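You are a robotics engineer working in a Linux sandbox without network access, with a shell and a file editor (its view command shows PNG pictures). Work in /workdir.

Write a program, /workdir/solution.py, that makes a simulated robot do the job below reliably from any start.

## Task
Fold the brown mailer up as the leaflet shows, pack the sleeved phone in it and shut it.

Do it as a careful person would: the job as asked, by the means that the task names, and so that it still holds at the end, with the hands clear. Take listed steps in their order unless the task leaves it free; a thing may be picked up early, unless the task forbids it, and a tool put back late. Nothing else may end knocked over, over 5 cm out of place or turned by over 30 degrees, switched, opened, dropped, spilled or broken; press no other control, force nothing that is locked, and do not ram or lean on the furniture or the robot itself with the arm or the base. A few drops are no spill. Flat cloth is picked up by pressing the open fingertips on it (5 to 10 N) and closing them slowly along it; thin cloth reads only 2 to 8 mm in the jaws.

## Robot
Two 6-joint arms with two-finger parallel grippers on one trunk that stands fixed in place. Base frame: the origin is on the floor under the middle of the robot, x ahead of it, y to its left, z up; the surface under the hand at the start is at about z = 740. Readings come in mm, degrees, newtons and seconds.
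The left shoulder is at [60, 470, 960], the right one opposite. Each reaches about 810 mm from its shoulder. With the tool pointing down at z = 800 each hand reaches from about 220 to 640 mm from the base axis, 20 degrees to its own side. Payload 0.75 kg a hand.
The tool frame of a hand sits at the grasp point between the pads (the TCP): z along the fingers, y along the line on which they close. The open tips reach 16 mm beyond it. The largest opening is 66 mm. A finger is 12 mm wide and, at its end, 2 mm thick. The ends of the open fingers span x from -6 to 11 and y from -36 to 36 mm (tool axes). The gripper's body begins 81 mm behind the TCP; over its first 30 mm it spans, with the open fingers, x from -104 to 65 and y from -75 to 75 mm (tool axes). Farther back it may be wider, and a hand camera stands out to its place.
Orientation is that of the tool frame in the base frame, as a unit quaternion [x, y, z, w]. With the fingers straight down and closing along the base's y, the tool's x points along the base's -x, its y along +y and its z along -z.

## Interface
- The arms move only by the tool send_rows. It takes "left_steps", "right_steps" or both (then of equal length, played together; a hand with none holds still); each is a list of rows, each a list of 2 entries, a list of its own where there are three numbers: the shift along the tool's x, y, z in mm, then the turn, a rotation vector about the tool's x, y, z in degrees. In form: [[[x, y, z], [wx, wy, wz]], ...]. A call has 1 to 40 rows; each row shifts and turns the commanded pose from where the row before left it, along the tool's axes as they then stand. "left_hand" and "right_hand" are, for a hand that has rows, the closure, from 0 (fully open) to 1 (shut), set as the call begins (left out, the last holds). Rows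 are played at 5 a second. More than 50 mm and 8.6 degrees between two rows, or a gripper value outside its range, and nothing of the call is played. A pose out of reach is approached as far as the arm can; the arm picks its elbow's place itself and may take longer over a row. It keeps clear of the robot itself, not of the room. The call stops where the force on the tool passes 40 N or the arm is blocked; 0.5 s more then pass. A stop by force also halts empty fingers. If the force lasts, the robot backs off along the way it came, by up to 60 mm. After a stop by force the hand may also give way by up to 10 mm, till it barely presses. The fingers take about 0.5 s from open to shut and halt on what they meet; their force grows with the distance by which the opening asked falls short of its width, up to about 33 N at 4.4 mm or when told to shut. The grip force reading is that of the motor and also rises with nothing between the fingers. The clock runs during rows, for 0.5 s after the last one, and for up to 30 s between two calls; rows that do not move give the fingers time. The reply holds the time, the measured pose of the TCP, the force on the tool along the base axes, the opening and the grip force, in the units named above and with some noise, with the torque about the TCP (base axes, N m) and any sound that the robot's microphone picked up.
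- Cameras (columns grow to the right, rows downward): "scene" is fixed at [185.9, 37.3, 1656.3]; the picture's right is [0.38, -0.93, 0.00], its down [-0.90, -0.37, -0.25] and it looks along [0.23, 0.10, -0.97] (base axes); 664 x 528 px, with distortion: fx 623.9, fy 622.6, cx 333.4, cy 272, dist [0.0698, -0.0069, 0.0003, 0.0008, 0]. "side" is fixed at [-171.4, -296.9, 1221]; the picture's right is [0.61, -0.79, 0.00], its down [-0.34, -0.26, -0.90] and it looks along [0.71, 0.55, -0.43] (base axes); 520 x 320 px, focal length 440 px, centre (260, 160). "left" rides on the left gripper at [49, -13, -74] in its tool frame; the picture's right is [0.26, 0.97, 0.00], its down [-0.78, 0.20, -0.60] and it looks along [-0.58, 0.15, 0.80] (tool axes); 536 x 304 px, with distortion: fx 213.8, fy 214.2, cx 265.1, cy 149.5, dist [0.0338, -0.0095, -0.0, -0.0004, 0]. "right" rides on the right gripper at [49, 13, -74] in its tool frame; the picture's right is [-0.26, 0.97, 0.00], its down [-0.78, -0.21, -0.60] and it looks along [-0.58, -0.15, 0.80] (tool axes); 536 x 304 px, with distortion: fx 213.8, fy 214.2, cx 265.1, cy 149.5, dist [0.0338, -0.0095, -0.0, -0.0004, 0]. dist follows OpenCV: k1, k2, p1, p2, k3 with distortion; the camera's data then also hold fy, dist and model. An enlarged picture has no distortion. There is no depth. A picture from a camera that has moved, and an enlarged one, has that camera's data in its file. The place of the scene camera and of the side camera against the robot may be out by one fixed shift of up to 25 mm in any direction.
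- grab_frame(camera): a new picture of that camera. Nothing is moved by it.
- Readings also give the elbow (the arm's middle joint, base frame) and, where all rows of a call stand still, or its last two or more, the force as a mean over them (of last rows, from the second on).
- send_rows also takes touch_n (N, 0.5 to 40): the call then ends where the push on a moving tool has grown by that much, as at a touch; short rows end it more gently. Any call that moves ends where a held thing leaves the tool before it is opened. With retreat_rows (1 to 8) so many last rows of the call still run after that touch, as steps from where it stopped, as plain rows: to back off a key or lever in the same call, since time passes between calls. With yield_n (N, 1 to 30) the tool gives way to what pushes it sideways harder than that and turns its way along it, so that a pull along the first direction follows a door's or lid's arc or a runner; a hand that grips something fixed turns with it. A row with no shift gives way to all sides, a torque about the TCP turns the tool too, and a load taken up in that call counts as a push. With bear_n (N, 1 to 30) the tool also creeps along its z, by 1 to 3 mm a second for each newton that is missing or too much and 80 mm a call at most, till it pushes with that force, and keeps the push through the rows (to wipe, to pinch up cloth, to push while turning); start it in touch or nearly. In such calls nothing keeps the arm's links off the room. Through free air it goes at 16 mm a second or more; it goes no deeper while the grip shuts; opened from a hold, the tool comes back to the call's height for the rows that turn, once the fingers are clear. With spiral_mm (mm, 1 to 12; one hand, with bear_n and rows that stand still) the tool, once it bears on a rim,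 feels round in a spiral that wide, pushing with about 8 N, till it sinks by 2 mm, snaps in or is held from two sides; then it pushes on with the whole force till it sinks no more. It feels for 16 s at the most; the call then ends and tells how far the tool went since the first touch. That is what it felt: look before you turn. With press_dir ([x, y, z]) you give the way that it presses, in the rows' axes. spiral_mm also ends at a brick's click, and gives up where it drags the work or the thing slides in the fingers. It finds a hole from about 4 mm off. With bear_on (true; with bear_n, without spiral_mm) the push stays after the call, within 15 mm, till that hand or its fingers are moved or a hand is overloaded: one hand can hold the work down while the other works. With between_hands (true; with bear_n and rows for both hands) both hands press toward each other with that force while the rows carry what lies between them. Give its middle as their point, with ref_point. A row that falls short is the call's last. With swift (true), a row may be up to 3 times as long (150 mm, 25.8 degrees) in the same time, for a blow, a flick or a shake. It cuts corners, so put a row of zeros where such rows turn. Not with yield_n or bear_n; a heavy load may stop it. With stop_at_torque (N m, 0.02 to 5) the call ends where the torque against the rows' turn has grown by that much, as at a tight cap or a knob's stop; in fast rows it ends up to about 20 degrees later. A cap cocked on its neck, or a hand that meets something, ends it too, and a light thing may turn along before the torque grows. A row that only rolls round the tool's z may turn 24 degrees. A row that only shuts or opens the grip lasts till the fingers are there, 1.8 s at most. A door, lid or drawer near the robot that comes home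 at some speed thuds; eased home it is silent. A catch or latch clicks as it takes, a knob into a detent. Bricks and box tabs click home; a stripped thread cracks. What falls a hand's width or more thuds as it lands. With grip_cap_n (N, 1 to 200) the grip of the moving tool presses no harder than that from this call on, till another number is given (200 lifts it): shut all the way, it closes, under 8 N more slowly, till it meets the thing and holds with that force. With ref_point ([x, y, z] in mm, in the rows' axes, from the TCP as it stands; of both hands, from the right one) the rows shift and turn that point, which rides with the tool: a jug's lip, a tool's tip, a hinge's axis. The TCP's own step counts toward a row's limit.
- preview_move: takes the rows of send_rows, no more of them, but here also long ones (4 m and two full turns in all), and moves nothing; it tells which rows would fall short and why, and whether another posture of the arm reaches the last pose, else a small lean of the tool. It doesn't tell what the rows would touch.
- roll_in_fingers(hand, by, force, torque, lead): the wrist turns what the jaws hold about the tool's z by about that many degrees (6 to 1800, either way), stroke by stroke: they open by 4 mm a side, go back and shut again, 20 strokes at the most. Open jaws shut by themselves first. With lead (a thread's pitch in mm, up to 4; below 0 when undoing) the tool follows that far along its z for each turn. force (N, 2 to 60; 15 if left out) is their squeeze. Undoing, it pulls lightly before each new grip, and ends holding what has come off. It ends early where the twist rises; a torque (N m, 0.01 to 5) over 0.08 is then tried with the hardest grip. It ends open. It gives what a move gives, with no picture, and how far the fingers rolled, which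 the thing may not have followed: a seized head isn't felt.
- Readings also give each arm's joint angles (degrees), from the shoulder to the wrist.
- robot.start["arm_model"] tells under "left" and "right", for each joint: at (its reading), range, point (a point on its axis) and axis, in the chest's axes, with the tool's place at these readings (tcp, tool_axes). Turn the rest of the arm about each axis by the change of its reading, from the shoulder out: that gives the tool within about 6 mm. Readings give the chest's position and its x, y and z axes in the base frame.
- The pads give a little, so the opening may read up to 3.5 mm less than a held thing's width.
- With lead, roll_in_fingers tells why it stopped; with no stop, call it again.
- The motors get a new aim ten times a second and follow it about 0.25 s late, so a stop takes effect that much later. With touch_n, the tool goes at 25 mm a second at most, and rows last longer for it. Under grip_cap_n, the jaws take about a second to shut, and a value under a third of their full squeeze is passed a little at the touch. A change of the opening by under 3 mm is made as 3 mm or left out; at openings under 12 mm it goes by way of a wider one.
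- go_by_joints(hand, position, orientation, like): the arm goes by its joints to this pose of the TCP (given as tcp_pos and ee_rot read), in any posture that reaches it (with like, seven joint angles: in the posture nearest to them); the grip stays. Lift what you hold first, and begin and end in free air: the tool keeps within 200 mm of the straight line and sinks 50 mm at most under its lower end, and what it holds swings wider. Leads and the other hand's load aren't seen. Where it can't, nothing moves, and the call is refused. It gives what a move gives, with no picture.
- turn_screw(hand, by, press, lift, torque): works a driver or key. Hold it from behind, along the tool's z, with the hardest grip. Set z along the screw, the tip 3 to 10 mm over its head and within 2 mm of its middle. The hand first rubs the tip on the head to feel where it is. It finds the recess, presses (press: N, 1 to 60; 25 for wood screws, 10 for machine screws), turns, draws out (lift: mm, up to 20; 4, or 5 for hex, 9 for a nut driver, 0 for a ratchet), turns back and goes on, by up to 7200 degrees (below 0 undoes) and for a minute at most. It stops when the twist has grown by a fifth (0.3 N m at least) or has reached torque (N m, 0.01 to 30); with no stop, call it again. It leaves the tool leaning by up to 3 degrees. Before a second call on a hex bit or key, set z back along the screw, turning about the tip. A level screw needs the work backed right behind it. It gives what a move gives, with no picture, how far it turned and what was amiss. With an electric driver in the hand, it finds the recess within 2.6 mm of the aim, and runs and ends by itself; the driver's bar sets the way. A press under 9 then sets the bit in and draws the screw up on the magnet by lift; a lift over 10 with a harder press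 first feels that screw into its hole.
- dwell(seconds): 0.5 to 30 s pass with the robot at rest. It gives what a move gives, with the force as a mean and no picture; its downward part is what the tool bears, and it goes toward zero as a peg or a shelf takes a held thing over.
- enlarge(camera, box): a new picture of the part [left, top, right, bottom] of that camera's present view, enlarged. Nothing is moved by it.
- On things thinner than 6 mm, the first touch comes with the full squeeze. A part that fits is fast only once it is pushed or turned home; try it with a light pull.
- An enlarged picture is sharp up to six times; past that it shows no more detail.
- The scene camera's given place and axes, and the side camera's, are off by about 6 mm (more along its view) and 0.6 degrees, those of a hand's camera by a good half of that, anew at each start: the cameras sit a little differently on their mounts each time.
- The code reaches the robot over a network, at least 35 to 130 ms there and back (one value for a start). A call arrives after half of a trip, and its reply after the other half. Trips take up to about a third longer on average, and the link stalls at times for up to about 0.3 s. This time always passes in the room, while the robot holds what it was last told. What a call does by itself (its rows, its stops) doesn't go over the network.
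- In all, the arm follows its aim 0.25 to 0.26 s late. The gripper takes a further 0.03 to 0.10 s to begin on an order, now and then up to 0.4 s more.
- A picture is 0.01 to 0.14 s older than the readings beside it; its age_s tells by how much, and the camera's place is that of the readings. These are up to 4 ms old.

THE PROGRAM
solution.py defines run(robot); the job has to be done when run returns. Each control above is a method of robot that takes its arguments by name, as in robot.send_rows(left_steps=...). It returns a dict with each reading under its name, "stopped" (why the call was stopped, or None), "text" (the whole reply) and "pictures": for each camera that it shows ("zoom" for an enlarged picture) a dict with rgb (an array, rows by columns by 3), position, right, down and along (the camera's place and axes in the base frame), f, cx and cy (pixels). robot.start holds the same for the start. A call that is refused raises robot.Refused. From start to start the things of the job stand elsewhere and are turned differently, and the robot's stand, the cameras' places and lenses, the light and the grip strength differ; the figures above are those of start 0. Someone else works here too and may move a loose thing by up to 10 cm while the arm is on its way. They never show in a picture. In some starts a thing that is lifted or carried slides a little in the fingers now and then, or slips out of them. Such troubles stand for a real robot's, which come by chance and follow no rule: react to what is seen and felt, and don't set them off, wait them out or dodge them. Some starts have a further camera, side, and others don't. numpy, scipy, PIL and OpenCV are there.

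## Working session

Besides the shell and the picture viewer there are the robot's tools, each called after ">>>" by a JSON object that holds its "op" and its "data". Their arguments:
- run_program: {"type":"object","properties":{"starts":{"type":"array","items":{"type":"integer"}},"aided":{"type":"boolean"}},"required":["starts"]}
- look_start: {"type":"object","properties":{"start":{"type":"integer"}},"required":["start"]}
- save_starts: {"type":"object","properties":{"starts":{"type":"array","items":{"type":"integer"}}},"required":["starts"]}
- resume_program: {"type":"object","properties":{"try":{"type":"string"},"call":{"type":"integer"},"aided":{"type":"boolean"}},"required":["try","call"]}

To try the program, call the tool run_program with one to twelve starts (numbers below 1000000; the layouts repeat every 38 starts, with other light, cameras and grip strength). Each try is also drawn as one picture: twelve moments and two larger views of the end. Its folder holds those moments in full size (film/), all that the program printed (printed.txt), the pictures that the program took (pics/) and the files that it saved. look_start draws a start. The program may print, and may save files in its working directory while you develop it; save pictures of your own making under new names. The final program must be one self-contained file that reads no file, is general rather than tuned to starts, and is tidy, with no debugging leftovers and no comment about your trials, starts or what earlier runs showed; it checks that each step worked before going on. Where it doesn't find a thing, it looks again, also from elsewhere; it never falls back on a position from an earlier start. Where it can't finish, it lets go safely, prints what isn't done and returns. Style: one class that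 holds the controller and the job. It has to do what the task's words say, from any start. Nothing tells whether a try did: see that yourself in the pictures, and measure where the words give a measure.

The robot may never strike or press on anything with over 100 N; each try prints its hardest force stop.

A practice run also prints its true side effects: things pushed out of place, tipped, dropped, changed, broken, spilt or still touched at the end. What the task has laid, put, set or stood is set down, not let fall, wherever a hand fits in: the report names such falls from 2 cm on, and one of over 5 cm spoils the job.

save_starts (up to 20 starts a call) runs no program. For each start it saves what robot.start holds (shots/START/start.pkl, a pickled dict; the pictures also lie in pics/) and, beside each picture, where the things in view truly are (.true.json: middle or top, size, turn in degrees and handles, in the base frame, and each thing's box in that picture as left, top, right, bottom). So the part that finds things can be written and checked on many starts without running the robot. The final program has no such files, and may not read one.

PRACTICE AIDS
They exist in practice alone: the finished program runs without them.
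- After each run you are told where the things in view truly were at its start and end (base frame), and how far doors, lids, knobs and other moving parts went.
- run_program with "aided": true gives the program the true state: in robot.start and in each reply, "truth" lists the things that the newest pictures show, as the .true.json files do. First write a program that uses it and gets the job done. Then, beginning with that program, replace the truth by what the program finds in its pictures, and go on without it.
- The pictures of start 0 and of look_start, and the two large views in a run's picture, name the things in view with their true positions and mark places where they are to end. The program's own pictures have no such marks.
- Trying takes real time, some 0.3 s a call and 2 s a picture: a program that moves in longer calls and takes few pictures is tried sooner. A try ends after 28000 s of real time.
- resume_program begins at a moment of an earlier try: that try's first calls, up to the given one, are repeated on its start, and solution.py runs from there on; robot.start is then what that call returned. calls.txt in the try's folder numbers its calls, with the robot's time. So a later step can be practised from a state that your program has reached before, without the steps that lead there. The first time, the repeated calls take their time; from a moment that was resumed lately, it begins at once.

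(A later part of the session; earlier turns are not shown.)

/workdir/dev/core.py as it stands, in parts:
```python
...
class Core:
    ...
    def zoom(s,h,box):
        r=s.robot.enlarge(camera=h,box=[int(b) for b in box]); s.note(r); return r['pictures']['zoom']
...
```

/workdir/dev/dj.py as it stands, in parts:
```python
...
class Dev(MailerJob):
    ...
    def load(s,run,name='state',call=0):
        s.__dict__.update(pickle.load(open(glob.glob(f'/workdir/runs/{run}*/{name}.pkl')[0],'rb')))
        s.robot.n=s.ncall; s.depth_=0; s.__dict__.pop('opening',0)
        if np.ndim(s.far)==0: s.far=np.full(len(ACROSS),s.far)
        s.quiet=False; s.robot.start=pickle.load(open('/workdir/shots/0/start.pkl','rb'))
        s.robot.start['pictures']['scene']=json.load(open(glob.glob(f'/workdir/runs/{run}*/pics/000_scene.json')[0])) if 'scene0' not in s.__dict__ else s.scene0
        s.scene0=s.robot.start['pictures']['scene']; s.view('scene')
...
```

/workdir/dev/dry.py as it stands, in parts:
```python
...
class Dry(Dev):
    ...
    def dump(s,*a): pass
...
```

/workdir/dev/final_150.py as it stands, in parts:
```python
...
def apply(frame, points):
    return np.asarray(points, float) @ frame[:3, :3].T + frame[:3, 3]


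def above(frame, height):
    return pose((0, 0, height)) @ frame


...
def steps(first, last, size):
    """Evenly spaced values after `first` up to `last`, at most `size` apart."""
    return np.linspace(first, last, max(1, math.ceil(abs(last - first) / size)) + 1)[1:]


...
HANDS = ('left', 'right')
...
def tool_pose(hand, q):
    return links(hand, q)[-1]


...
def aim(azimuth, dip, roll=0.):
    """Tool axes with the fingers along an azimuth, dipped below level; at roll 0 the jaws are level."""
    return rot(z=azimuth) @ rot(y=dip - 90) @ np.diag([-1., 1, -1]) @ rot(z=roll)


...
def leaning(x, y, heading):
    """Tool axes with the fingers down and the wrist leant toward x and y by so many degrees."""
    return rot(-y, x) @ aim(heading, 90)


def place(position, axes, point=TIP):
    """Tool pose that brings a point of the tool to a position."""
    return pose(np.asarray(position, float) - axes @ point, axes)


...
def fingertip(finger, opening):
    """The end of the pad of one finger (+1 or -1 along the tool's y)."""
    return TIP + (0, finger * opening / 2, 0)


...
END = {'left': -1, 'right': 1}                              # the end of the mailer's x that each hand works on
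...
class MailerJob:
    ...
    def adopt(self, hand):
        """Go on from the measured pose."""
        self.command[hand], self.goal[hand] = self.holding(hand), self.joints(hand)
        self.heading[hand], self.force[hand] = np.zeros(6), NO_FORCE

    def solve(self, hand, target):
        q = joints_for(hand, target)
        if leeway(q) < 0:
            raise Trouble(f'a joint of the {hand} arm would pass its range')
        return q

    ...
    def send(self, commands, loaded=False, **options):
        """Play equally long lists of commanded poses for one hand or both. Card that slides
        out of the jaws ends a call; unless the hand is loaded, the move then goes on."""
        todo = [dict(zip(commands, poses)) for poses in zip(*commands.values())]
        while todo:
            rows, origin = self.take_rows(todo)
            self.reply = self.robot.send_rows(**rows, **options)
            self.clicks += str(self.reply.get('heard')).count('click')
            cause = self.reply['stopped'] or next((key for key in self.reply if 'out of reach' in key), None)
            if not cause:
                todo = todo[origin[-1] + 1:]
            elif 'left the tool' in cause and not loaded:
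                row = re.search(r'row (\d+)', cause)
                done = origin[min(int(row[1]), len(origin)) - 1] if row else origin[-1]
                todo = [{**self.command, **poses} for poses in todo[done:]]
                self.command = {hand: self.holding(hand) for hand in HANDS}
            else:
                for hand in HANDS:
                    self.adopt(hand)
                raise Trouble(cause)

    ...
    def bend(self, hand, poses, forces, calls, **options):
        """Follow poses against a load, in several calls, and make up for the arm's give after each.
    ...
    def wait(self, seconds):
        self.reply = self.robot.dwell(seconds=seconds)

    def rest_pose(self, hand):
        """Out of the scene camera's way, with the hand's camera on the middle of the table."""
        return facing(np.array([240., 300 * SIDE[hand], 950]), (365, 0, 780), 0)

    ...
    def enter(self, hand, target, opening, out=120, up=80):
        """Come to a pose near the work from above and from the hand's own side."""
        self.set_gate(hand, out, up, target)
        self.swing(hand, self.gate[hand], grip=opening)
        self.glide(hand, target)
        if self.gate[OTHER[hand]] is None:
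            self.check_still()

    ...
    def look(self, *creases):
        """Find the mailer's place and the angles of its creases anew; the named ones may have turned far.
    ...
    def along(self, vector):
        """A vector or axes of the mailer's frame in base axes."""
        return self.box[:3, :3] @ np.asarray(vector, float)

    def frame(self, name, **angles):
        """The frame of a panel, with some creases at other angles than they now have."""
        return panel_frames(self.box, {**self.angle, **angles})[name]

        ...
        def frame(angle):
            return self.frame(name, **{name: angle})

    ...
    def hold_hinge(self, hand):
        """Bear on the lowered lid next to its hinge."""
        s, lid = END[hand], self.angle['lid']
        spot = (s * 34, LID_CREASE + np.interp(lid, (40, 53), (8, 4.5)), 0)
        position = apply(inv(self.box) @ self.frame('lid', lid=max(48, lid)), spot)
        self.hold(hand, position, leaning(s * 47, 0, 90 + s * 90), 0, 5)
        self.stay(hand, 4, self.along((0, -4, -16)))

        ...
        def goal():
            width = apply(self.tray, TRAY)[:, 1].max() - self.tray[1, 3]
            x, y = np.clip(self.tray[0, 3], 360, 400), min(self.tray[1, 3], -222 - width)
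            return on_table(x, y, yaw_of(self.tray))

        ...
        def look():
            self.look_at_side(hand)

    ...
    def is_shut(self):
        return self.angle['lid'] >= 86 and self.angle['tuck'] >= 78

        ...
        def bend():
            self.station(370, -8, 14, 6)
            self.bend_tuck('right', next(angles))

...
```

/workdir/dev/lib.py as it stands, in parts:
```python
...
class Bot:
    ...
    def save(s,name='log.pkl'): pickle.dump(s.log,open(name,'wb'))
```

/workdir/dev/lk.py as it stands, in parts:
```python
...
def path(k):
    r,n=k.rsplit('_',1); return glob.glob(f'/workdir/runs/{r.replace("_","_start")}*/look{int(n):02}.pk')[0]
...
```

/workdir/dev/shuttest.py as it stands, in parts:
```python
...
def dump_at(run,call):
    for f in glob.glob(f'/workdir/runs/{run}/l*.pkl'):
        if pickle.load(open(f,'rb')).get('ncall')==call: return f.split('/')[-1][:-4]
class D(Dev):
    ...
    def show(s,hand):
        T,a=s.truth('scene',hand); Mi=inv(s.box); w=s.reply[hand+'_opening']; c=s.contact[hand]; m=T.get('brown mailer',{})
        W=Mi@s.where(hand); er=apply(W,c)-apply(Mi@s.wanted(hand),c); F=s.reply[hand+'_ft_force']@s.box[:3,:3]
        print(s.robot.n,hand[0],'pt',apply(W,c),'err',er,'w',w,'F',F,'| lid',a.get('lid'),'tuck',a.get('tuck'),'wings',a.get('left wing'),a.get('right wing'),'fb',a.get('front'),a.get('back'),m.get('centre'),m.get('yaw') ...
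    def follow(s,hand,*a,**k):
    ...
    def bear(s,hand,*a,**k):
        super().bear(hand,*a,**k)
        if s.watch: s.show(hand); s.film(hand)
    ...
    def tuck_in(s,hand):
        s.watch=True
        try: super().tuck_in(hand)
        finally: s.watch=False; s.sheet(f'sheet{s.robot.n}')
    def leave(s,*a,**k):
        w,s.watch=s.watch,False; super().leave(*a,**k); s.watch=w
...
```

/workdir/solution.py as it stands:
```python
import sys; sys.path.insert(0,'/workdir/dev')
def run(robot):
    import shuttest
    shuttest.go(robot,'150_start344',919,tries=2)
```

>>> {"op": "resume_program", "data": {"try": "150_start344", "call": 919, "aided": true}}

```text
start 344: the program ran to its end; ended at 1983 s after 88 calls; force stops 1, the hardest at 40 N; side effects: rb tray was pushed out of place; picture: runs/151_start344/film.png
truly, at the start (base frame, mm): brown mailer middle [365.0, 69.0, 741.0], turned -28.0 degrees; sleeved phone middle [345.0, -152.0, 756.0], turned -124.0 degrees; brown mailer inside top [367.0, 72.0, 743.0], turned -28.0 degrees; brown mailer left back ear middle [301.0, 188.0, 741.0], turned to 0.0 degrees (shut 90.0, open 0.0); brown mailer left outer wall middle [263.0, 123.0, 741.0], turned to 0.0 degrees (shut 90.0, open 0.0); brown mailer front wall middle [330.0, 1.0, 741.0], turned to 0.0 degrees (shut 90.0, open 0.0); brown mailer left wall top middle [240.0, 135.0, 741.0], turned to 0.0 degrees (shut 90.0, open 0.0); blue parts tray middle [345.0, -152.0, 745.0], turned -124.0 degrees; brown mailer left lid wing middle [351.0, 250.0, 741.0], turned to 0.0 degrees (shut 90.0, open 0.0); brown mailer left inner wall middle [218.0, 147.0, 741.0], turned to 0.0 degrees (shut 90.0, open 0.0); brown mailer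 back wall middle [401.0, 137.0, 741.0], turned to -0.0 degrees (shut 90.0, open 0.0); brown mailer left front ear middle [230.0, 55.0, 741.0], turned to -0.0 degrees (shut 90.0, open 0.0); brown mailer lid middle [436.0, 203.0, 741.0], turned to -0.0 degrees (shut 90.0, open 0.0); brown mailer right front ear middle [430.0, -51.0, 741.0], turned to -0.0 degrees (shut 90.0, open 0.0); brown mailer tuck flap middle [470.0, 266.0, 741.0], turned to -0.0 degrees (shut 90.0, open 0.0); brown mailer right outer wall middle [468.0, 15.0, 741.0], turned to 0.0 degrees (shut 90.0, open 0.0)
truly, at the end (base frame, mm): brown mailer middle [385.0, -6.0, 741.0], turned -92.0 degrees; sleeved phone middle [389.0, -6.0, 755.0], turned 177.0 degrees; brown mailer inside top [389.0, -6.0, 743.0], turned -92.0 degrees; blue parts tray middle [361.0, -330.0, 745.0], turned -124.0 degrees; brown mailer right wall top middle [383.0, -96.0, 786.0], turned to 94.6 degrees (shut 90.0, open 0.0); brown mailer right front ear middle [352.0, -95.0, 763.0], turned to 89.4 degrees (shut 90.0, open 0.0); brown mailer left wall top middle [388.0, 84.0, 786.0], turned to 93.9 degrees (shut 90.0, open 0.0); brown mailer left front ear middle [357.0, 85.0, 763.0], turned to 89.4 degrees (shut 90.0, open 0.0); brown mailer right outer wall middle [383.0, -100.0, 764.0], turned to 89.4 degrees (shut 90.0, open 0.0); brown mailer right inner wall middle [383.0, -92.0, 764.0], turned to 84.5 degrees (shut 90.0, open 0.0); brown mailer right lid wing middle [382.0, -87.0, 768.0], turned to 93.4 degrees (shut 90.0, open 0.0); brown mailer left outer wall middle [388.0, 87.0, 764.0], turned to 89.4 degrees (shut 90.0, open 0.0); brown mailer left lid wing middle [387.0, 76.0, 768.0], turned to 88.5 degrees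 (shut 90.0, open 0.0); brown mailer left inner wall middle [388.0, 80.0, 764.0], turned to 85.2 degrees (shut 90.0, open 0.0); brown mailer right back ear middle [413.0, -97.0, 762.0], turned to 89.5 degrees (shut 90.0, open 0.0); brown mailer left back ear middle [418.0, 83.0, 762.0], turned to 89.5 degrees (shut 90.0, open 0.0)
truly, parts that move: brown mailer left back ear turns from 90 (shut) to 0 (open) degrees: 0 at the start, -41.4 to 145.1 on the way, 89.5 at the end; brown mailer left outer wall turns from 90 (shut) to 0 (open) degrees: 0 at the start, -0.3 to 90.6 on the way, 89.4 at the end; brown mailer front wall turns from 90 (shut) to 0 (open) degrees: 0 at the start, -0.3 to 147.3 on the way, 89 at the end; brown mailer left wall top turns from 90 (shut) to 0 (open) degrees: 0 at the start, 0 to 99.5 on the way, 93.9 at the end; brown mailer left lid wing turns from 90 (shut) to 0 (open) degrees: 0 at the start, 0 to 158.1 on the way, 88.5 at the end; brown mailer left inner wall turns from 90 (shut) to 0 (open) degrees: 0 at the start, 0 to 109.3 on the way, 85.2 at the end; brown mailer back wall turns from 90 (shut) to 0 (open) degrees: -0 at the start, -0.2 to 151.3 on the way, 91.5 at the end; brown mailer left front ear turns from 90 (shut) to 0 (open) degrees: -0 at the start, -31.2 to 152 on the way, 89.4 at the end
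: 90, 'left inner': 90, 'left front ear': 90, 'left back ear': 90, 'left wing': 88, 'right outer': 90, 'right top': 90, 'right inner': 90, 'right front ear': 90, 'right back ear': 90, 'right wing': 98}
LOOK2 0.97 [386.  -4.] -91.3 e[-2.5 -0.2] 0.7 lid 39/41
940 r pt [  0.8 -41.3 156.8] err [ 0.8  1.  -1.3] w 40.0 F [ 7.2 -4.7 -0.5] | lid 41.4 tuck 48.3 wings 88.3 93.4 fb 89.8 91.7 [386.0, -6.0, 741.0] -92.0 0
944 r pt [  0.5 -42.5 132.2] err [ 0.5 -0.2 -0.9] w 40.0 F [-1.3  0.6  1.1] | lid 41.4 tuck 48.3 wings 88.3 93.4 fb 89.8 91.7 [386.0, -6.0, 741.0] -92.0 0
948 r pt [  0.7 -44.8 124.1] err [ 0.7 -0.5 -0.5] w 40.0 F [-0.4  0.5  3. ] | lid 41.5 tuck 48.3 wings 88.3 93.4 fb 89.8 91.7 [386.0, -6.0, 741.0] -92.0 0
952 r pt [  0.1 -60.5  94.2] err [ 0.6 -0.9 -0.9] w 40.2 F [-0.7 -0.9  3.3] | lid 57.5 tuck 50.9 wings 88.3 93.4 fb 89.8 91.7 [386.0, -6.0, 741.0] -92.0 0
956 r pt [  0.7 -60.9  82.2] err [ 0.7 -2.3 -2.9] w 40.3 F [-1.6 -1.8  4.1] | lid 61.1 tuck 62.4 wings 88.3 93.4 fb 89.8 91.7 [386.0, -6.0, 741.0] -92.0 0
960 r pt [  0.6 -55.7  77. ] err [ 1.1 -1.7 -1.5] w 40.6 F [ 6.1 -8.2  3.6] | lid 61.1 tuck 80.4 wings 88.3 93.4 fb 89.8 91.7 [386.0, -6.0, 741.0] -92.0 0
964 r pt [  0.6 -49.3  67.4] err [ 1.5  0.9 -2.8] w 41.0 F [ 3.1 -7.7  4. ] | lid 64.0 tuck 102.4 wings 88.3 93.4 fb 89.8 91.7 [386.0, -6.0, 741.0] -92.0 0
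968 r pt [  0.7 -46.1  61.1] err [ 2.   4.  -0.1] w 40.6 F [-1.2 -3.5  3.6] | lid 67.4 tuck 113.1 wings 88.3 93.4 fb 89.8 91.7 [386.0, -6.0, 741.0] -92.0 0
972 r pt [  0.8 -48.   49.9] err [2.6 6.2 1. ] w 41.0 F [-0.2 -4.4  6.1] | lid 73.9 tuck 111.1 wings 88.3 93.4 fb 89.8 91.7 [386.0, -6.0, 741.0] -92.0 0
976 r pt [  0.9 -48.4  42.9] err [ 3.3 10.2  2.4] w 41.6 F [-2.6  1.1  4.5] | lid 77.8 tuck 109.0 wings 88.3 93.4 fb 89.8 91.7 [386.0, -6.0, 741.0] -92.0 0
980 r pt [  3.9 -28.3  61.1] err [ 3.9  2.4 -2.4] w 40.3 F [-6.   5.  -1.1] | lid 78.8 tuck 98.6 wings 88.3 93.4 fb 89.8 91.7 [386.0, -6.0, 741.0] -92.0 0
984 r pt [  1.2 -32.6  51.2] err [ 3.9  1.4 -2.4] w 40.3 F [-0.8  2.4  5.2] | lid 86.0 tuck 93.3 wings 88.3 93.4 fb 89.0 91.7 [386.0, -6.0, 741.0] -92.0 0
988 r pt [  0.2 -33.4  43.7] err [3.7 0.3 1.4] w 40.3 F [ 6.7 -2.4 10.7] | lid 90.8 tuck 88.6 wings 88.5 93.4 fb 88.8 91.7 [386.0, -6.0, 741.0] -92.0 0
992 r pt [  0.3 -33.8  43.4] err [ 0.1 -0.4 -0.3] w 41.3 F [-2.6  0.9 15. ] | lid 90.9 tuck 88.6 wings 88.5 93.4 fb 88.8 91.7 [385.0, -6.0, 741.0] -92.0 0
LOOK3 0.99 [384.  -5.] -91.0 e[-0.6 -1.4] 0.6 lid 90 tuck 84 Rinner 90/84
```

```bash
cd /workdir; cp dev/final_150.py solution.py; tail -32 /tmp/rp344.txt; head -5 runs/151_start344/printed.txt | cut -c1-600; sed -n 885,1000p runs/150_start344/calls.txt | tr '\n' ';' | sed 's/send_rows/s/g'
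```

```text
37 998 shut the lid 0.99 [390.  -7.] -90.0 front 91 back 93 lid 50 tuck 48
shut the lid: once more
38 1008 shut the lid 0.98 [390.  -6.] -90.1 front 91 back 93 lid 62
39 1037 shut the lid 0.99 [391.  -7.] -89.5 front 90 back 93 lid 50 tuck 48
shut the lid: once more
40 1048 shut the lid 0.97 [390.  -6.] -89.4 front 88 back 93 lid 51
41 1077 shut the lid 0.99 [390.  -9.] -88.4 front 87 back 93 lid 51 tuck 48
shut the lid: once more
42 1088 shut the lid 0.98 [387.  -7.] -87.4 front 87 back 93 lid 51
43 1117 shut the lid 1.00 [389.  -9.] -87.1 front 87 back 93 lid 51 tuck 46
shut the lid: once more
44 1127 shut the lid 0.96 [388.  -7.] -87.1 front 87 back 93 lid 57
45 1156 shut the lid 1.00 [389. -10.] -86.7 front 89 back 93 lid 51 tuck 45
shut the lid: once more
46 1167 shut the lid 0.99 [388.  -8.] -86.7 front 87 back 93 lid 52
47 1196 shut the lid 1.00 [391. -10.] -86.7 front 87 back 93 lid 52 tuck 45
shut the lid: once more
48 1207 shut the lid 0.98 [392.  -7.] -86.8 front 87 back 93 lid 55
49 1236 shut the lid 1.00 [393. -10.] -86.1 front 87 back 93 lid 51 tuck 45
Traceback (most recent call last):
  File "/workdir/dev/rp.py", line 28, in <module>
    for st in j.ALL: getattr(j,st)()
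                     ~~~~~~~~~~~~~^^
  File "/workdir/dev/job.py", line 1922, in shut_lid
    self.attempt('shut the lid', self.is_shut, shut, lambda: self.look('lid', 'tuck'))
    ~~~~~~~~~~~~^^^^^^^^^^^^^^^^^^^^^^^^^^^^^^^^^^^^^^^^^^^^^^^^^^^^^^^^^^^^^^^^^^^^^^
  File "/workdir/dev/rp.py", line 20, in attempt
    def attempt(s,what,*a): was=getattr(s,'what',''); s.what=what; MailerJob.attempt(s,what,*a); s.what=was
                                                                   ~~~~~~~~~~~~~~~~~^^^^^^^^^^^
  File "/workdir/dev/job.py", line 1688, in attempt
    raise GiveUp(f'could not {what}')
job.GiveUp: could not shut the lid
LOOK1 0.98 [387.  -5.] -91.6 e[-0.6 -0.8] 0.5 lid 39 tuck 46/48 Rinner 90/84
{'base': 0, 'front': 90, 'back': 93, 'lid': 39, 'tuck': 46, 'left outer': 90, 'left top': 90, 'left inner': 90, 'left front ear': 90, 'left back ear': 90, 'left wing': 88, 'right outer': 90, 'right top': 90, 'right inner': 90, 'right front ear': 90, 'right back ear': 90, 'right wing': 98}
LOOK2 0.97 [386.  -4.] -91.3 e[-2.5 -0.2] 0.7 lid 39/41
940 r pt [  0.8 -41.3 156.8] err [ 0.8  1.  -1.3] w 40.0 F [ 7.2 -4.7 -0.5] | lid 41.4 tuck 48.3 wings 88.3 93.4 fb 89.8 91.7 [386.0, -6.0, 741.0] -92.0 0
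944 r pt [  0.5 -42.5 132.2] err [ 0.5 -0.2 -0.9] w 40.0 F [-1.3  0.6  1.1] | lid 41.4 tuck 48.3 wings 88.3 93.4 fb 89.8 91.7 [386.0, -6.0, 741.0] -92.0 0
885 1839.6 s s;886 1840.4 s go_by_joints;887 1840.5 s grab_frame;888 1840.9 s enlarge;889 1841.1 s enlarge;890 1847.8 s s;891 1849.8 s s;892 1849.9 s grab_frame;893 1852.0 s s;894 1853.5 s s;895 1854.9 s s;896 1856.3 s s;897 1860.4 s s;898 1861.8 s s;899 1864.2 s s;900 1865.6 s s;901 1867.4 s s;902 1869.2 s s;903 1870.8 s s;904 1872.0 s s;905 1873.0 s s;906 1875.2 s s;907 1877.6 s s;908 1878.4 s go_by_joints;909 1880.0 s s;910 1881.6 s s;911 1892.2 s dwell;912 1894.6 s s;913 1895.6 s s;914 1897.2 s s;915 1901.2 s s;916 1902.0 s go_by_joints;917 1902.1 s grab_frame;918 1902.4 s enlarge;919 1902.6 s enlarge;920 1907.4 s s;921 1909.4 s s;922 1909.5 s grab_frame;923 1911.5 s s;924 1913.1 s s;925 1914.5 s s;926 1915.9 s s;927 1917.3 s s;928 1917.4 s grab_frame;929 1917.7 s enlarge;930 1922.9 s s;931 1924.3 s s;932 1925.9 s s;933 1927.5 s s;934 1928.9 s s;935 1930.3 s s;936 1931.7 s s;937 1933.1 s s;938 1934.7 s s;939 1935.9 s s;940 1937.1 s s;941 1938.7 s s;942 1940.3 s s;943 1941.9 s s;944 1943.3 s s;945 1944.8 s s;946 1946.0 s s;947 1948.2 s s;948 1951.0 s s;949 1951.8 s go_by_joints;950 1962.5 s dwell;951 1963.6 s s;952 1965.2 s s;953 1967.0 s s;954 1970.0 s s;955 1970.9 s go_by_joints;956 1971.0 s grab_frame;957 1971.3 s enlarge;958 1971.6 s enlarge;959 1977.9 s s;960 1980.0 s s;961 1980.1 s grab_frame;962 1982.1 s s;963 1983.7 s s;964 1985.1 s s;965 1986.5 s s;966 1987.9 s s;967 1989.3 s s;968 1989.4 s grab_frame;969 1989.7 s enlarge;970 1994.1 s s;971 1995.5 s s;972 1997.1 s s;973 1998.7 s s;974 2000.1 s s;975 2001.5 s s;976 2002.9 s s;977 2004.3 s s;978 2005.7 s s;979 2007.2 s s;980 2008.4 s s;981 2010.0 s s;982 2011.7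 s s;983 2013.3 s s;984 2014.7 s s;985 2015.9 s s;986 2017.1 s s;987 2019.3 s s;988 2022.1 s s;989 2023.0 s go_by_joints;990 2033.5 s dwell;991 2034.7 s s;992 2036.3 s s;993 2038.2 s s;994 2041.2 s s;995 2042.0 s go_by_joints;996 2042.1 s grab_frame;997 2042.4 s enlarge;998 2042.6 s enlarge;999 2048.6 s s;1000 2050.6 s s;
```

```bash
cd /workdir; grep -n -E "^(2[89]|3[0-8]) " /tmp/rp344.txt; ls runs/151_start344; python3 - <<'E'
from PIL import Image
import glob
d='/workdir/runs/151_start344/'
print(sorted(glob.glob(d+'pics/*zoom.png'))[:8])
a=[Image.open(f) for f in ['/workdir/runs/150_start344/pics/963_zoom.png','/workdir/runs/150_start344/pics/973_zoom.png']]
b=[Image.open(f) for f in sorted(glob.glob(d+'pics/*zoom.png'))[1:3]]
m=Image.new('RGB',(1400,800))
for i,im in enumerate(a+b):
    im=im.convert('RGB').resize((700,400)); m.paste(im,((i%2)*700,(i//2)*400))
m.save('/tmp/c.png')
E
```

```text
28:28 824 bend the left wing 0.96 [356.  -4.] -90.8 front 88 back 91 Lwing 90
29:29 856 bend the right wing 0.97 [354.  -5.] -90.6 front 88 back 91 Rwing 96
30:30 859  0.97 [354.  -5.] -90.7 front 89 back 91 lid -3 tuck 7
31:31 873 move the mailer 0.97 [367.  -8.] -90.6 front 90 back 91
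32:32 889 bend the tuck flap 0.97 [385.  -9.] -90.6 front 89 back 93 lid -1 tuck 43
33:33 919 lower the lid 0.98 [387.  -5.] -91.6 front 90 back 93 lid 39 tuck 46
34:34 929 shut the lid 0.91 [387.  -3.] -91.8 front 90 back 93 lid 54
35:35 958 shut the lid 0.98 [388.  -7.] -90.7 front 91 back 93 lid 50 tuck 46
37:36 969 shut the lid 0.96 [387.  -5.] -90.4 front 91 back 93 lid 50
38:37 998 shut the lid 0.99 [390.  -7.] -90.0 front 91 back 93 lid 50 tuck 48
40:38 1008 shut the lid 0.98 [390.  -6.] -90.1 front 91 back 93 lid 62
calls.txt
film
film.png
log.txt
look01.pk
look02.pk
look03.pk
pics
printed.txt
sheet1004.png
solution.py
['/workdir/runs/151_start344/pics/1003_zoom.png', '/workdir/runs/151_start344/pics/1008_zoom.png', '/workdir/runs/151_start344/pics/1012_zoom.png', '/workdir/runs/151_start344/pics/1016_zoom.png', '/workdir/runs/151_start344/pics/1020_zoom.png', '/workdir/runs/151_start344/pics/1024_zoom.png', '/workdir/runs/151_start344/pics/1028_zoom.png', '/workdir/runs/151_start344/pics/1032_zoom.png']
```

View /tmp/c.png

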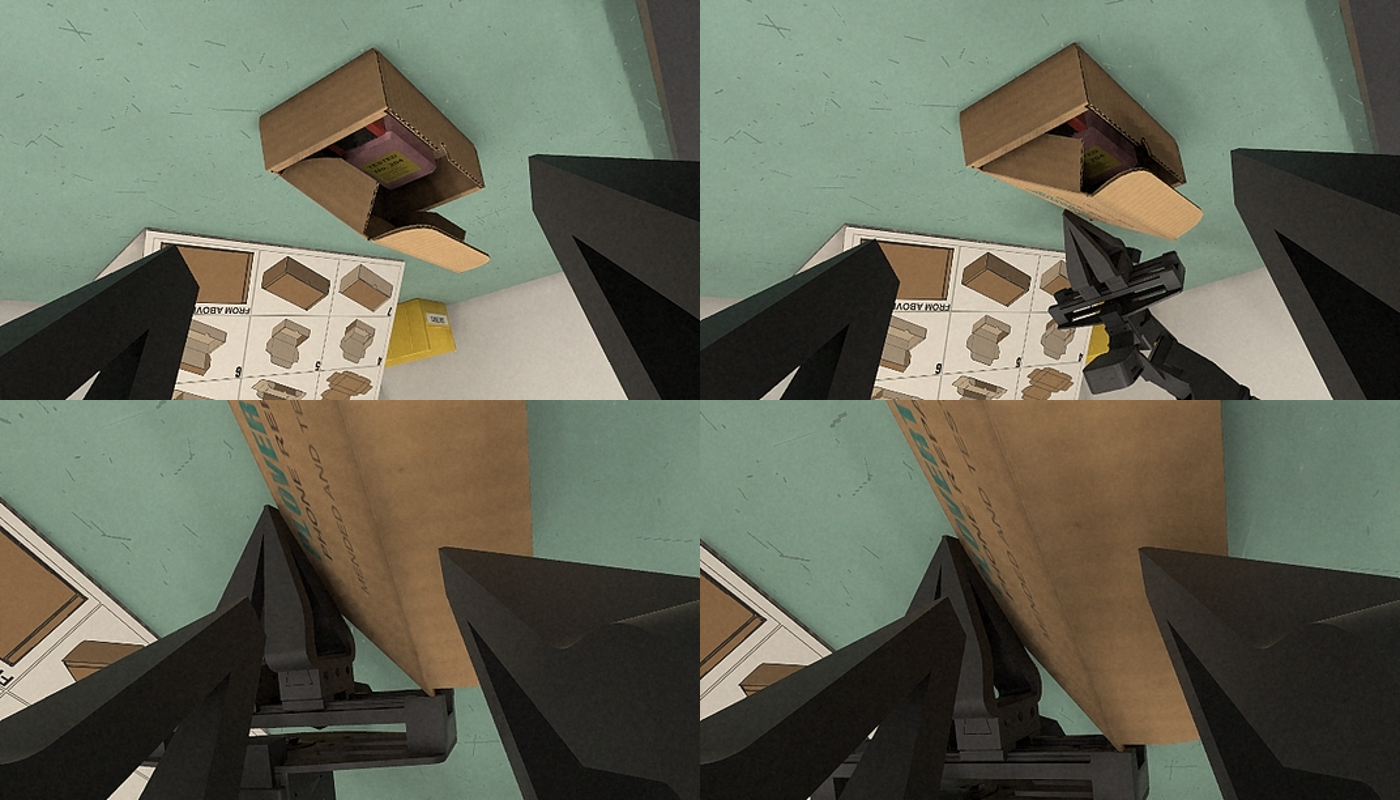

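```bash
cd /workdir; cat >> dev/shuttest.py <<'E'
def exact(robot,run,call,cls=D):
    j=cls(robot); j.load(run,dump_at(run,call))
    for h in HANDS:
        q=j.solve(h,j.rest_pose(h)); j.adopt(h); j.command[h],j.goal[h]=tool_pose(h,q-j.zero[h]),q
    return j
def go2(robot,run,call,cls=D,tries=2):
    j=exact(robot,run,call,cls)
    for _ in range(tries):
        j.hold_hinge('left'); j.show('left'); j.look('lid'); j.tuck_in('right'); j.look('lid','tuck')
        if j.is_shut(): break
    return j
E
sed -i "s/print(s.robot.n,hand\[0\],'pt',apply(W,c),'err',er,'w',w,'F',F,'| lid',a.get('lid'),'tuck',a.get('tuck'),'wings',a.get('left wing'),a.get('right wing'),'fb',a.get('front'),a.get('back'),m.get('centre'),m.get('yaw'),m.get('tilt'))/print(hand[0],apply(W,c),'e',er,'F',F,'| L',a.get('lid'),'T',a.get('tuck'),'fb',a.get('front'),a.get('back'),*m.get('centre',[])[:2],m.get('yaw'))/" dev/shuttest.py
cat > solution.py <<'E'
import sys; sys.path.insert(0,'/workdir/dev')
def run(robot):
    import shuttest
    shuttest.go2(robot,'150_start344',919,tries=2)
E
sed -n 1068,1081p dev/final_150.py; sed -n 605,630p dev/final_150.py
```

```text
    def hold(self, hand, position, axes, opening=OPEN, force=14):
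        """Hold the mailer down with the fingertips, at a position in its frame."""
        corners = [np.array([u, v * (opening / 2 + 2), TIP[2]]) for u in (-2.5, 9.5) for v in (-1, 1)]
        low = min((axes @ corner)[2] for corner in corners)
        self.contact[hand] = np.mean([corner for corner in corners if (axes @ corner)[2] < low + .1], axis=0)
        target = self.at(position, axes, self.contact[hand])
        self.enter(hand, above(target, 50), opening)
        self.press(hand, target, force)

    def hold_side(self, hand):
        """Hold the mailer down by the side flap next to a hand, be it flat or latched."""
        s = END[hand]
        self.hold(hand, (s * 92, 0, RIM) if self.latched(hand) else (s * 112, 0, CARD), aim(90 + s * 90, 45), 40)

    def __init__(self, robot):
        self.robot = robot
        self.reply = robot.start
        self.zero = {h: np.zeros(6) for h in HANDS}         # true joint angles minus their readings
        self.mount = dict(CAMERA_MOUNT)                     # each hand's camera in its tool frame
        self.command = {}                                   # the pose that each arm was last told
        self.goal = {}                                      # the joint angles that it is meant to have
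        self.heading = {}                                   # the way that each joint last turned
        self.force = {}                                     # the force that each tool is meant to push with
        self.contact = {h: TIP for h in HANDS}              # the point of each tool that pushes
        self.gate = {h: None for h in HANDS}                # the way out for a hand that is at work
        for hand in HANDS:
            self.adopt(hand)
        self.surveys = []                                   # places of the blank, and the hands' shots of it
        self.scene_frame = None                             # where the scene camera truly is
        self.overview = None                                # its newest view
        self.edge = self.far = None                         # where the table begins, and how far ahead it is free
        self.box = self.tray = self.phone = None            # where the things were last seen
        self.tray_place, self.tray_moved = None, False      # where the tray belongs
        self.angle = dict.fromkeys(PANELS, 0.)              # the angle of each panel's crease
        self.fixed = {'base'}                               # panels that can turn no more
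        self.clicks = 0                                     # tabs that were heard to latch
        self.slips = 0                                      # vain tries to tip the present flap up

    # ------------------------------------------------------------ moving the arms
```

>>> {"op": "resume_program", "data": {"try": "150_start344", "call": 919, "aided": true}}

```text
start 344: the program ran to its end; ended at 1977 s after 85 calls; force stops 0; side effects: rb tray was pushed out of place; picture: runs/152_start344/film.png
truly, at the start (base frame, mm): brown mailer middle [365.0, 69.0, 741.0], turned -28.0 degrees; sleeved phone middle [345.0, -152.0, 756.0], turned -124.0 degrees; brown mailer inside top [367.0, 72.0, 743.0], turned -28.0 degrees; brown mailer left back ear middle [301.0, 188.0, 741.0], turned to 0.0 degrees (shut 90.0, open 0.0); brown mailer left outer wall middle [263.0, 123.0, 741.0], turned to 0.0 degrees (shut 90.0, open 0.0); brown mailer front wall middle [330.0, 1.0, 741.0], turned to 0.0 degrees (shut 90.0, open 0.0); brown mailer left wall top middle [240.0, 135.0, 741.0], turned to 0.0 degrees (shut 90.0, open 0.0); blue parts tray middle [345.0, -152.0, 745.0], turned -124.0 degrees; brown mailer left lid wing middle [351.0, 250.0, 741.0], turned to 0.0 degrees (shut 90.0, open 0.0); brown mailer left inner wall middle [218.0, 147.0, 741.0], turned to 0.0 degrees (shut 90.0, open 0.0); brown mailer back wall middle [401.0, 137.0, 741.0], turned to -0.0 degrees (shut 90.0, open 0.0); brown mailer left front ear middle [230.0, 55.0, 741.0], turned to -0.0 degrees (shut 90.0, open 0.0); brown mailer lid middle [436.0, 203.0, 741.0], turned to -0.0 degrees (shut 90.0, open 0.0); brown mailer right front ear middle [430.0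, -51.0, 741.0], turned to -0.0 degrees (shut 90.0, open 0.0); brown mailer tuck flap middle [470.0, 266.0, 741.0], turned to -0.0 degrees (shut 90.0, open 0.0); brown mailer right outer wall middle [468.0, 15.0, 741.0], turned to 0.0 degrees (shut 90.0, open 0.0)
truly, at the end (base frame, mm): brown mailer middle [382.0, -6.0, 741.0], turned -91.0 degrees; sleeved phone middle [387.0, -5.0, 755.0], turned 177.0 degrees; brown mailer inside top [386.0, -6.0, 743.0], turned -91.0 degrees; blue parts tray middle [361.0, -330.0, 745.0], turned -124.0 degrees; brown mailer right wall top middle [380.0, -96.0, 786.0], turned to 94.6 degrees (shut 90.0, open 0.0); brown mailer left wall top middle [384.0, 85.0, 786.0], turned to 93.9 degrees (shut 90.0, open 0.0); brown mailer right outer wall middle [380.0, -99.0, 764.0], turned to 89.4 degrees (shut 90.0, open 0.0); brown mailer right inner wall middle [380.0, -92.0, 764.0], turned to 84.5 degrees (shut 90.0, open 0.0); brown mailer right lid wing middle [380.0, -87.0, 768.0], turned to 93.3 degrees (shut 90.0, open 0.0); brown mailer left outer wall middle [385.0, 88.0, 764.0], turned to 89.4 degrees (shut 90.0, open 0.0); brown mailer left lid wing middle [383.0, 77.0, 768.0], turned to 88.5 degrees (shut 90.0, open 0.0); brown mailer left inner wall middle [384.0, 81.0, 764.0], turned to 85.2 degrees (shut 90.0, open 0.0); brown mailer front wall middle [328.0, -4.0, 764.0], turned to 89.0 degrees (shut 90.0, open 0.0); brown mailer tuck flap middle [331.0, -5.0, 763.0], turned to 88.4 degrees (shut 90.0, open 0.0); brown mailer lid middle [383.0, -6.0, 784.0], turned to 91.0 degrees (shut 90.0, open 0.0); brown mailer back wall middle [436.0, -7.0, 764.0], turned to 91.5 degrees (shut 90.0, open 0.0)
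truly, parts that move: brown mailer left back ear turns from 90 (shut) to 0 (open) degrees: 0 at the start, 0 to 0 on the way, 0 at the end; brown mailer left outer wall turns from 90 (shut) to 0 (open) degrees: 0 at the start, 0 to 89.4 on the way, 89.4 at the end; brown mailer front wall turns from 90 (shut) to 0 (open) degrees: 0 at the start, 0 to 89.8 on the way, 89 at the end; brown mailer left wall top turns from 90 (shut) to 0 (open) degrees: 0 at the start, 0 to 93.9 on the way, 93.9 at the end; brown mailer left lid wing turns from 90 (shut) to 0 (open) degrees: 0 at the start, 0 to 88.5 on the way, 88.5 at the end; brown mailer left inner wall turns from 90 (shut) to 0 (open) degrees: 0 at the start, 0 to 85.2 on the way, 85.2 at the end; brown mailer back wall turns from 90 (shut) to 0 (open) degrees: -0 at the start, -0 to 91.7 on the way, 91.5 at the end; brown mailer left front ear turns from 90 (shut) to 0 (open) degrees: -0 at the start, -0 to -0 on the way, -0 at the end
l [-34.2  52.   48.8] e [-0.5  1.1 -3.3] F [ 2.   5.9 15.1] | L 44.3 T 48.3 fb 89.8 91.7 387.0 -6.0 -92.0
LOOK1 0.96 [387.  -3.] -91.7 e[-2.5 -0.5] 0.4 lid 43/44 Rinner 90/84
r [  0.6 -45.6 151.7] e [ 0.6  1.2 -1.4] F [ 7.6 -3.4 -1.3] | L 44.4 T 48.3 fb 89.8 91.7 387.0 -6.0 -92.0
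r [  0.6 -47.1 127.2] e [ 0.6 -0.3 -0.9] F [-1.   0.1  3. ] | L 44.4 T 48.3 fb 89.8 91.7 387.0 -6.0 -92.0
r [  1.1 -49.1 118.1] e [ 1.1 -0.6 -1.4] F [-0.8  1.1  2.2] | L 45.0 T 48.3 fb 89.8 91.7 387.0 -6.0 -92.0
r [ -0.3 -60.9  94.8] e [ 0.5 -1.4 -1.3] F [-0.3 -0.7  3.9] | L 57.6 T 50.5 fb 89.8 91.7 383.0 -5.0 -91.0
r [  0.  -62.   82.8] e [ 0.  -3.3 -2.5] F [-0.5 -4.4  4.1] | L 61.9 T 62.5 fb 89.8 91.7 383.0 -5.0 -91.0
r [ -0.1 -57.3  76.7] e [-0.  -4.1 -1.7] F [  7.  -10.4   4.5] | L 62.6 T 83.2 fb 89.8 91.7 383.0 -5.0 -91.0
r [ -0.1 -49.9  69.2] e [-0.1 -1.7 -1.2] F [ 2.4 -8.7  4.2] | L 64.9 T 110.9 fb 89.8 91.6 383.0 -5.0 -91.0
r [  0.2 -47.   60.9] e [0.1 0.7 0.7] F [-2.  -6.   4.2] | L 68.9 T 122.5 fb 89.8 91.5 383.0 -5.0 -91.0
r [  0.9 -45.8  49.8] e [1.  5.2 1.7] F [-2.4 -4.6  5.7] | L 72.6 T 123.9 fb 89.8 91.5 383.0 -5.0 -91.0
r [  1.4 -46.4  43.6] e [ 2.1 10.5  3.6] F [-3.3 -1.3  5.4] | L 76.2 T 122.6 fb 89.8 91.7 383.0 -5.0 -91.0
r [  3.7 -28.1  61.9] e [ 3.7  2.6 -1.7] F [-6.8  4.8 -1.5] | L 77.9 T 99.1 fb 89.8 91.7 383.0 -6.0 -91.0
r [  1.6 -33.   50.8] e [ 4.2  1.1 -2.4] F [0.7 1.4 5.6] | L 86.1 T 93.2 fb 89.0 91.7 383.0 -6.0 -91.0
r [ -0.3 -32.9  43.9] e [3.4 0.6 1.6] F [ 4.6 -2.3 10.5] | L 90.8 T 88.6 fb 88.8 91.7 383.0 -5.0 -91.0
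r [ -0.2 -33.3  43.6] e [ 0.1 -0.4 -0.3] F [-3.5  1.2 15.1] | L 90.9 T 88.6 fb 88.8 91.7 383.0 -5.0 -91.0
LOOK2 0.99 [381.  -5.] -90.7 e[-0.4 -1.4] 0.8 lid 90/91 tuck 84/88 Rinner 90/84
```

```bash
cd /workdir; cat >> dev/shuttest.py <<'E'
def spoil(j):
    """press the lid down with the tuck outside"""
    hand='right'; s=END[hand]; heading=90+s*90; front=-np.sign(aim(heading,90)[1,1])
    def at(y,lid):
        axes=j.along(leaning(s*10,-np.interp(lid,(64,76,90),(14,23,25)),heading))
        return place(apply(j.frame('lid',lid=lid),(0,y,0)),axes,j.contact[hand])
    j.hold_hinge('left'); j.look('lid'); lid=j.angle['lid']
    j.contact[hand]=fingertip(-front,60)
    j.enter(hand,above(at(190,lid),25),60,out=60,up=30)
    poses=[at(190,a) for a in steps(lid,92,3)]
    j.bend(hand,poses,[(0,0,-3)]*len(poses),3); j.bear(hand,(0,0,-10)); j.show(hand)
    j.leave('left',up=20); j.wait(10); j.show(hand); j.leave(hand,up=40); j.look('lid','tuck')
def go3(robot,run,call,cls=D,tries=2):
    j=exact(robot,run,call,cls); spoil(j); j.dump('spoilt')
    for _ in range(tries):
        j.hold_hinge('left'); j.show('left'); j.look('lid'); j.tuck_in('right'); j.look('lid','tuck')
        if j.is_shut(): break
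    return j
E
sed -i 's/go2(/go3(/' solution.py; sed -n 852,878p dev/final_150.py; cat dev/replay.py | head -40
python3 - <<'E'
from PIL import Image
import glob,re
d='/workdir/runs/152_start344/pics/'
fs=sorted(glob.glob(d+'*.png'),key=lambda f:int(re.findall(r'(\d+)_',f.split('/')[-1])[0])); print([f.split('/')[-1] for f in fs[:12]])
z=[f for f in fs if 'zoom' in f][0]; n=int(re.findall(r'(\d+)_zoom',z)[0])
o='/workdir/runs/150_start344/pics/'
L=[o+'972_scene.png',d+f'{n-1}_scene.png',o+'973_zoom.png',z]
m=Image.new('RGB',(1400,1000))
for i,f in enumerate(L):
    im=Image.open(f).convert('RGB')
    im=im.crop((220,120,460,326)).resize((700,600),Image.BICUBIC) if i<2 else im.resize((700,400))
    m.paste(im,((i%2)*700,(i//2)*600))
m.save('/tmp/c.png')
E
```

```text
    def take(self, name, reply, key):
        """A view from a picture of a camera, with the camera where it truly is."""
        picture = reply['pictures'][key]
        view = make_view(picture, camera_frame(picture))
        if name in HANDS:
            view.readings = joints_for(name, view.frame @ inv(CAMERA_MOUNT[name]))
            view.frame = tool_pose(name, view.readings + self.zero[name]) @ self.mount[name]
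        elif self.scene_frame is not None:
            view.frame = self.scene_frame
        return view

    def view(self, name):
        view = self.take(name, self.robot.grab_frame(camera=name), name)
        if name == 'scene':
            self.overview = view
        return view

    def close_view(self, hand, point, half_width):
        """An enlarged view of the surroundings of a point."""
        picture = self.robot.start['pictures'][hand]
        x, y, depth = apply(inv(self.where(hand) @ self.mount[hand]), point)
        size, scale = np.array(picture['rgb'].shape[1::-1]), picture['f'] / depth
        half = np.minimum(scale * half_width * np.array([1, .8]), size / 2)
        middle = np.clip((picture['cx'] + scale * x, picture['cy'] + scale * y), half, size - half)
        box = np.r_[middle - half, middle + half].astype(int).tolist()
        return self.take(hand, self.robot.enlarge(camera=hand, box=box), 'zoom')

"""replay the pictures of an unaided run through the program's own perception (motions are no-ops)"""
from dj import *
import sys
class Bot:
    Refused=KeyError
    def __init__(s,run):
        s.dir=glob.glob(f'/workdir/runs/{run}*')[0]; s.files=sorted(glob.glob(s.dir+'/pics/*.png'),key=lambda f:int(f.split('/')[-1].split('_')[0]))
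        s.start=dict(pickle.load(open('/workdir/shots/0/start.pkl','rb')))
        s.start['pictures']={f.split('_')[-1][:-4]:s.pic(f) for f in s.files if '/000_' in f}; s.files=[f for f in s.files if '/000_' not in f]
    def pic(s,f): return {**json.load(open(f[:-3]+'json')),'rgb':cv2.imread(f)[...,::-1].copy()}
    def next(s,key):
        while not s.files[0].endswith(key+'.png'): print('skip',s.files.pop(0)[-14:])
        s.last=s.files.pop(0); return {'pictures':{key:s.pic(s.last)}}
    def grab_frame(s,camera): return s.next(camera)
    def enlarge(s,camera,box): return s.next('zoom')
    def seek(s,n): s.files=[f for f in s.files if int(f.split('/')[-1].split('_')[0])>=n]
import sys
class Replay(MailerJob):
    def note(s,*a): pass
    def dbg(s,*a,**k): pass
    def swing(s,*a,**k): pass
    stay=leave=jump=swing
    def close_view(s,hand,*a): return s.take(hand,s.robot.enlarge(hand,0),'zoom')
    def take(s,n,r,k):
        v=super().take(n,r,k); s.__dict__.setdefault('P',{})[n]=(r['pictures'][k],v.frame); return v
    def show(s,*c):
        s.P={}; old=(s.box,dict(s.angle)); s.look(*c); print(s.robot.last[-12:],round(s.share,2),s.box[:2,3].round(),round(yaw_of(s.box)),{SH(k):round(v) for k,v in s.angle.items() if abs(v)>2})
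        return dict(pics=s.P,old=old,creases=c,box=s.box,angle=dict(s.angle),fresh=[])
['987_zoom.png', '988_scene.png', '991_scene.png', '998_scene.png', '999_left.png', '1000_scene.png', '1001_zoom.png', '1004_scene.png', '1005_right.png', '1006_zoom.png', '1008_scene.png', '1009_right.png']Traceback (most recent call last):
  File "<stdin>", line 10, in <module>
    fp = builtins.open(filename, "rb")
FileNotFoundError: [Errno 2] No such file or directory: '/workdir/runs/152_start344/pics/986_scene.png'
```

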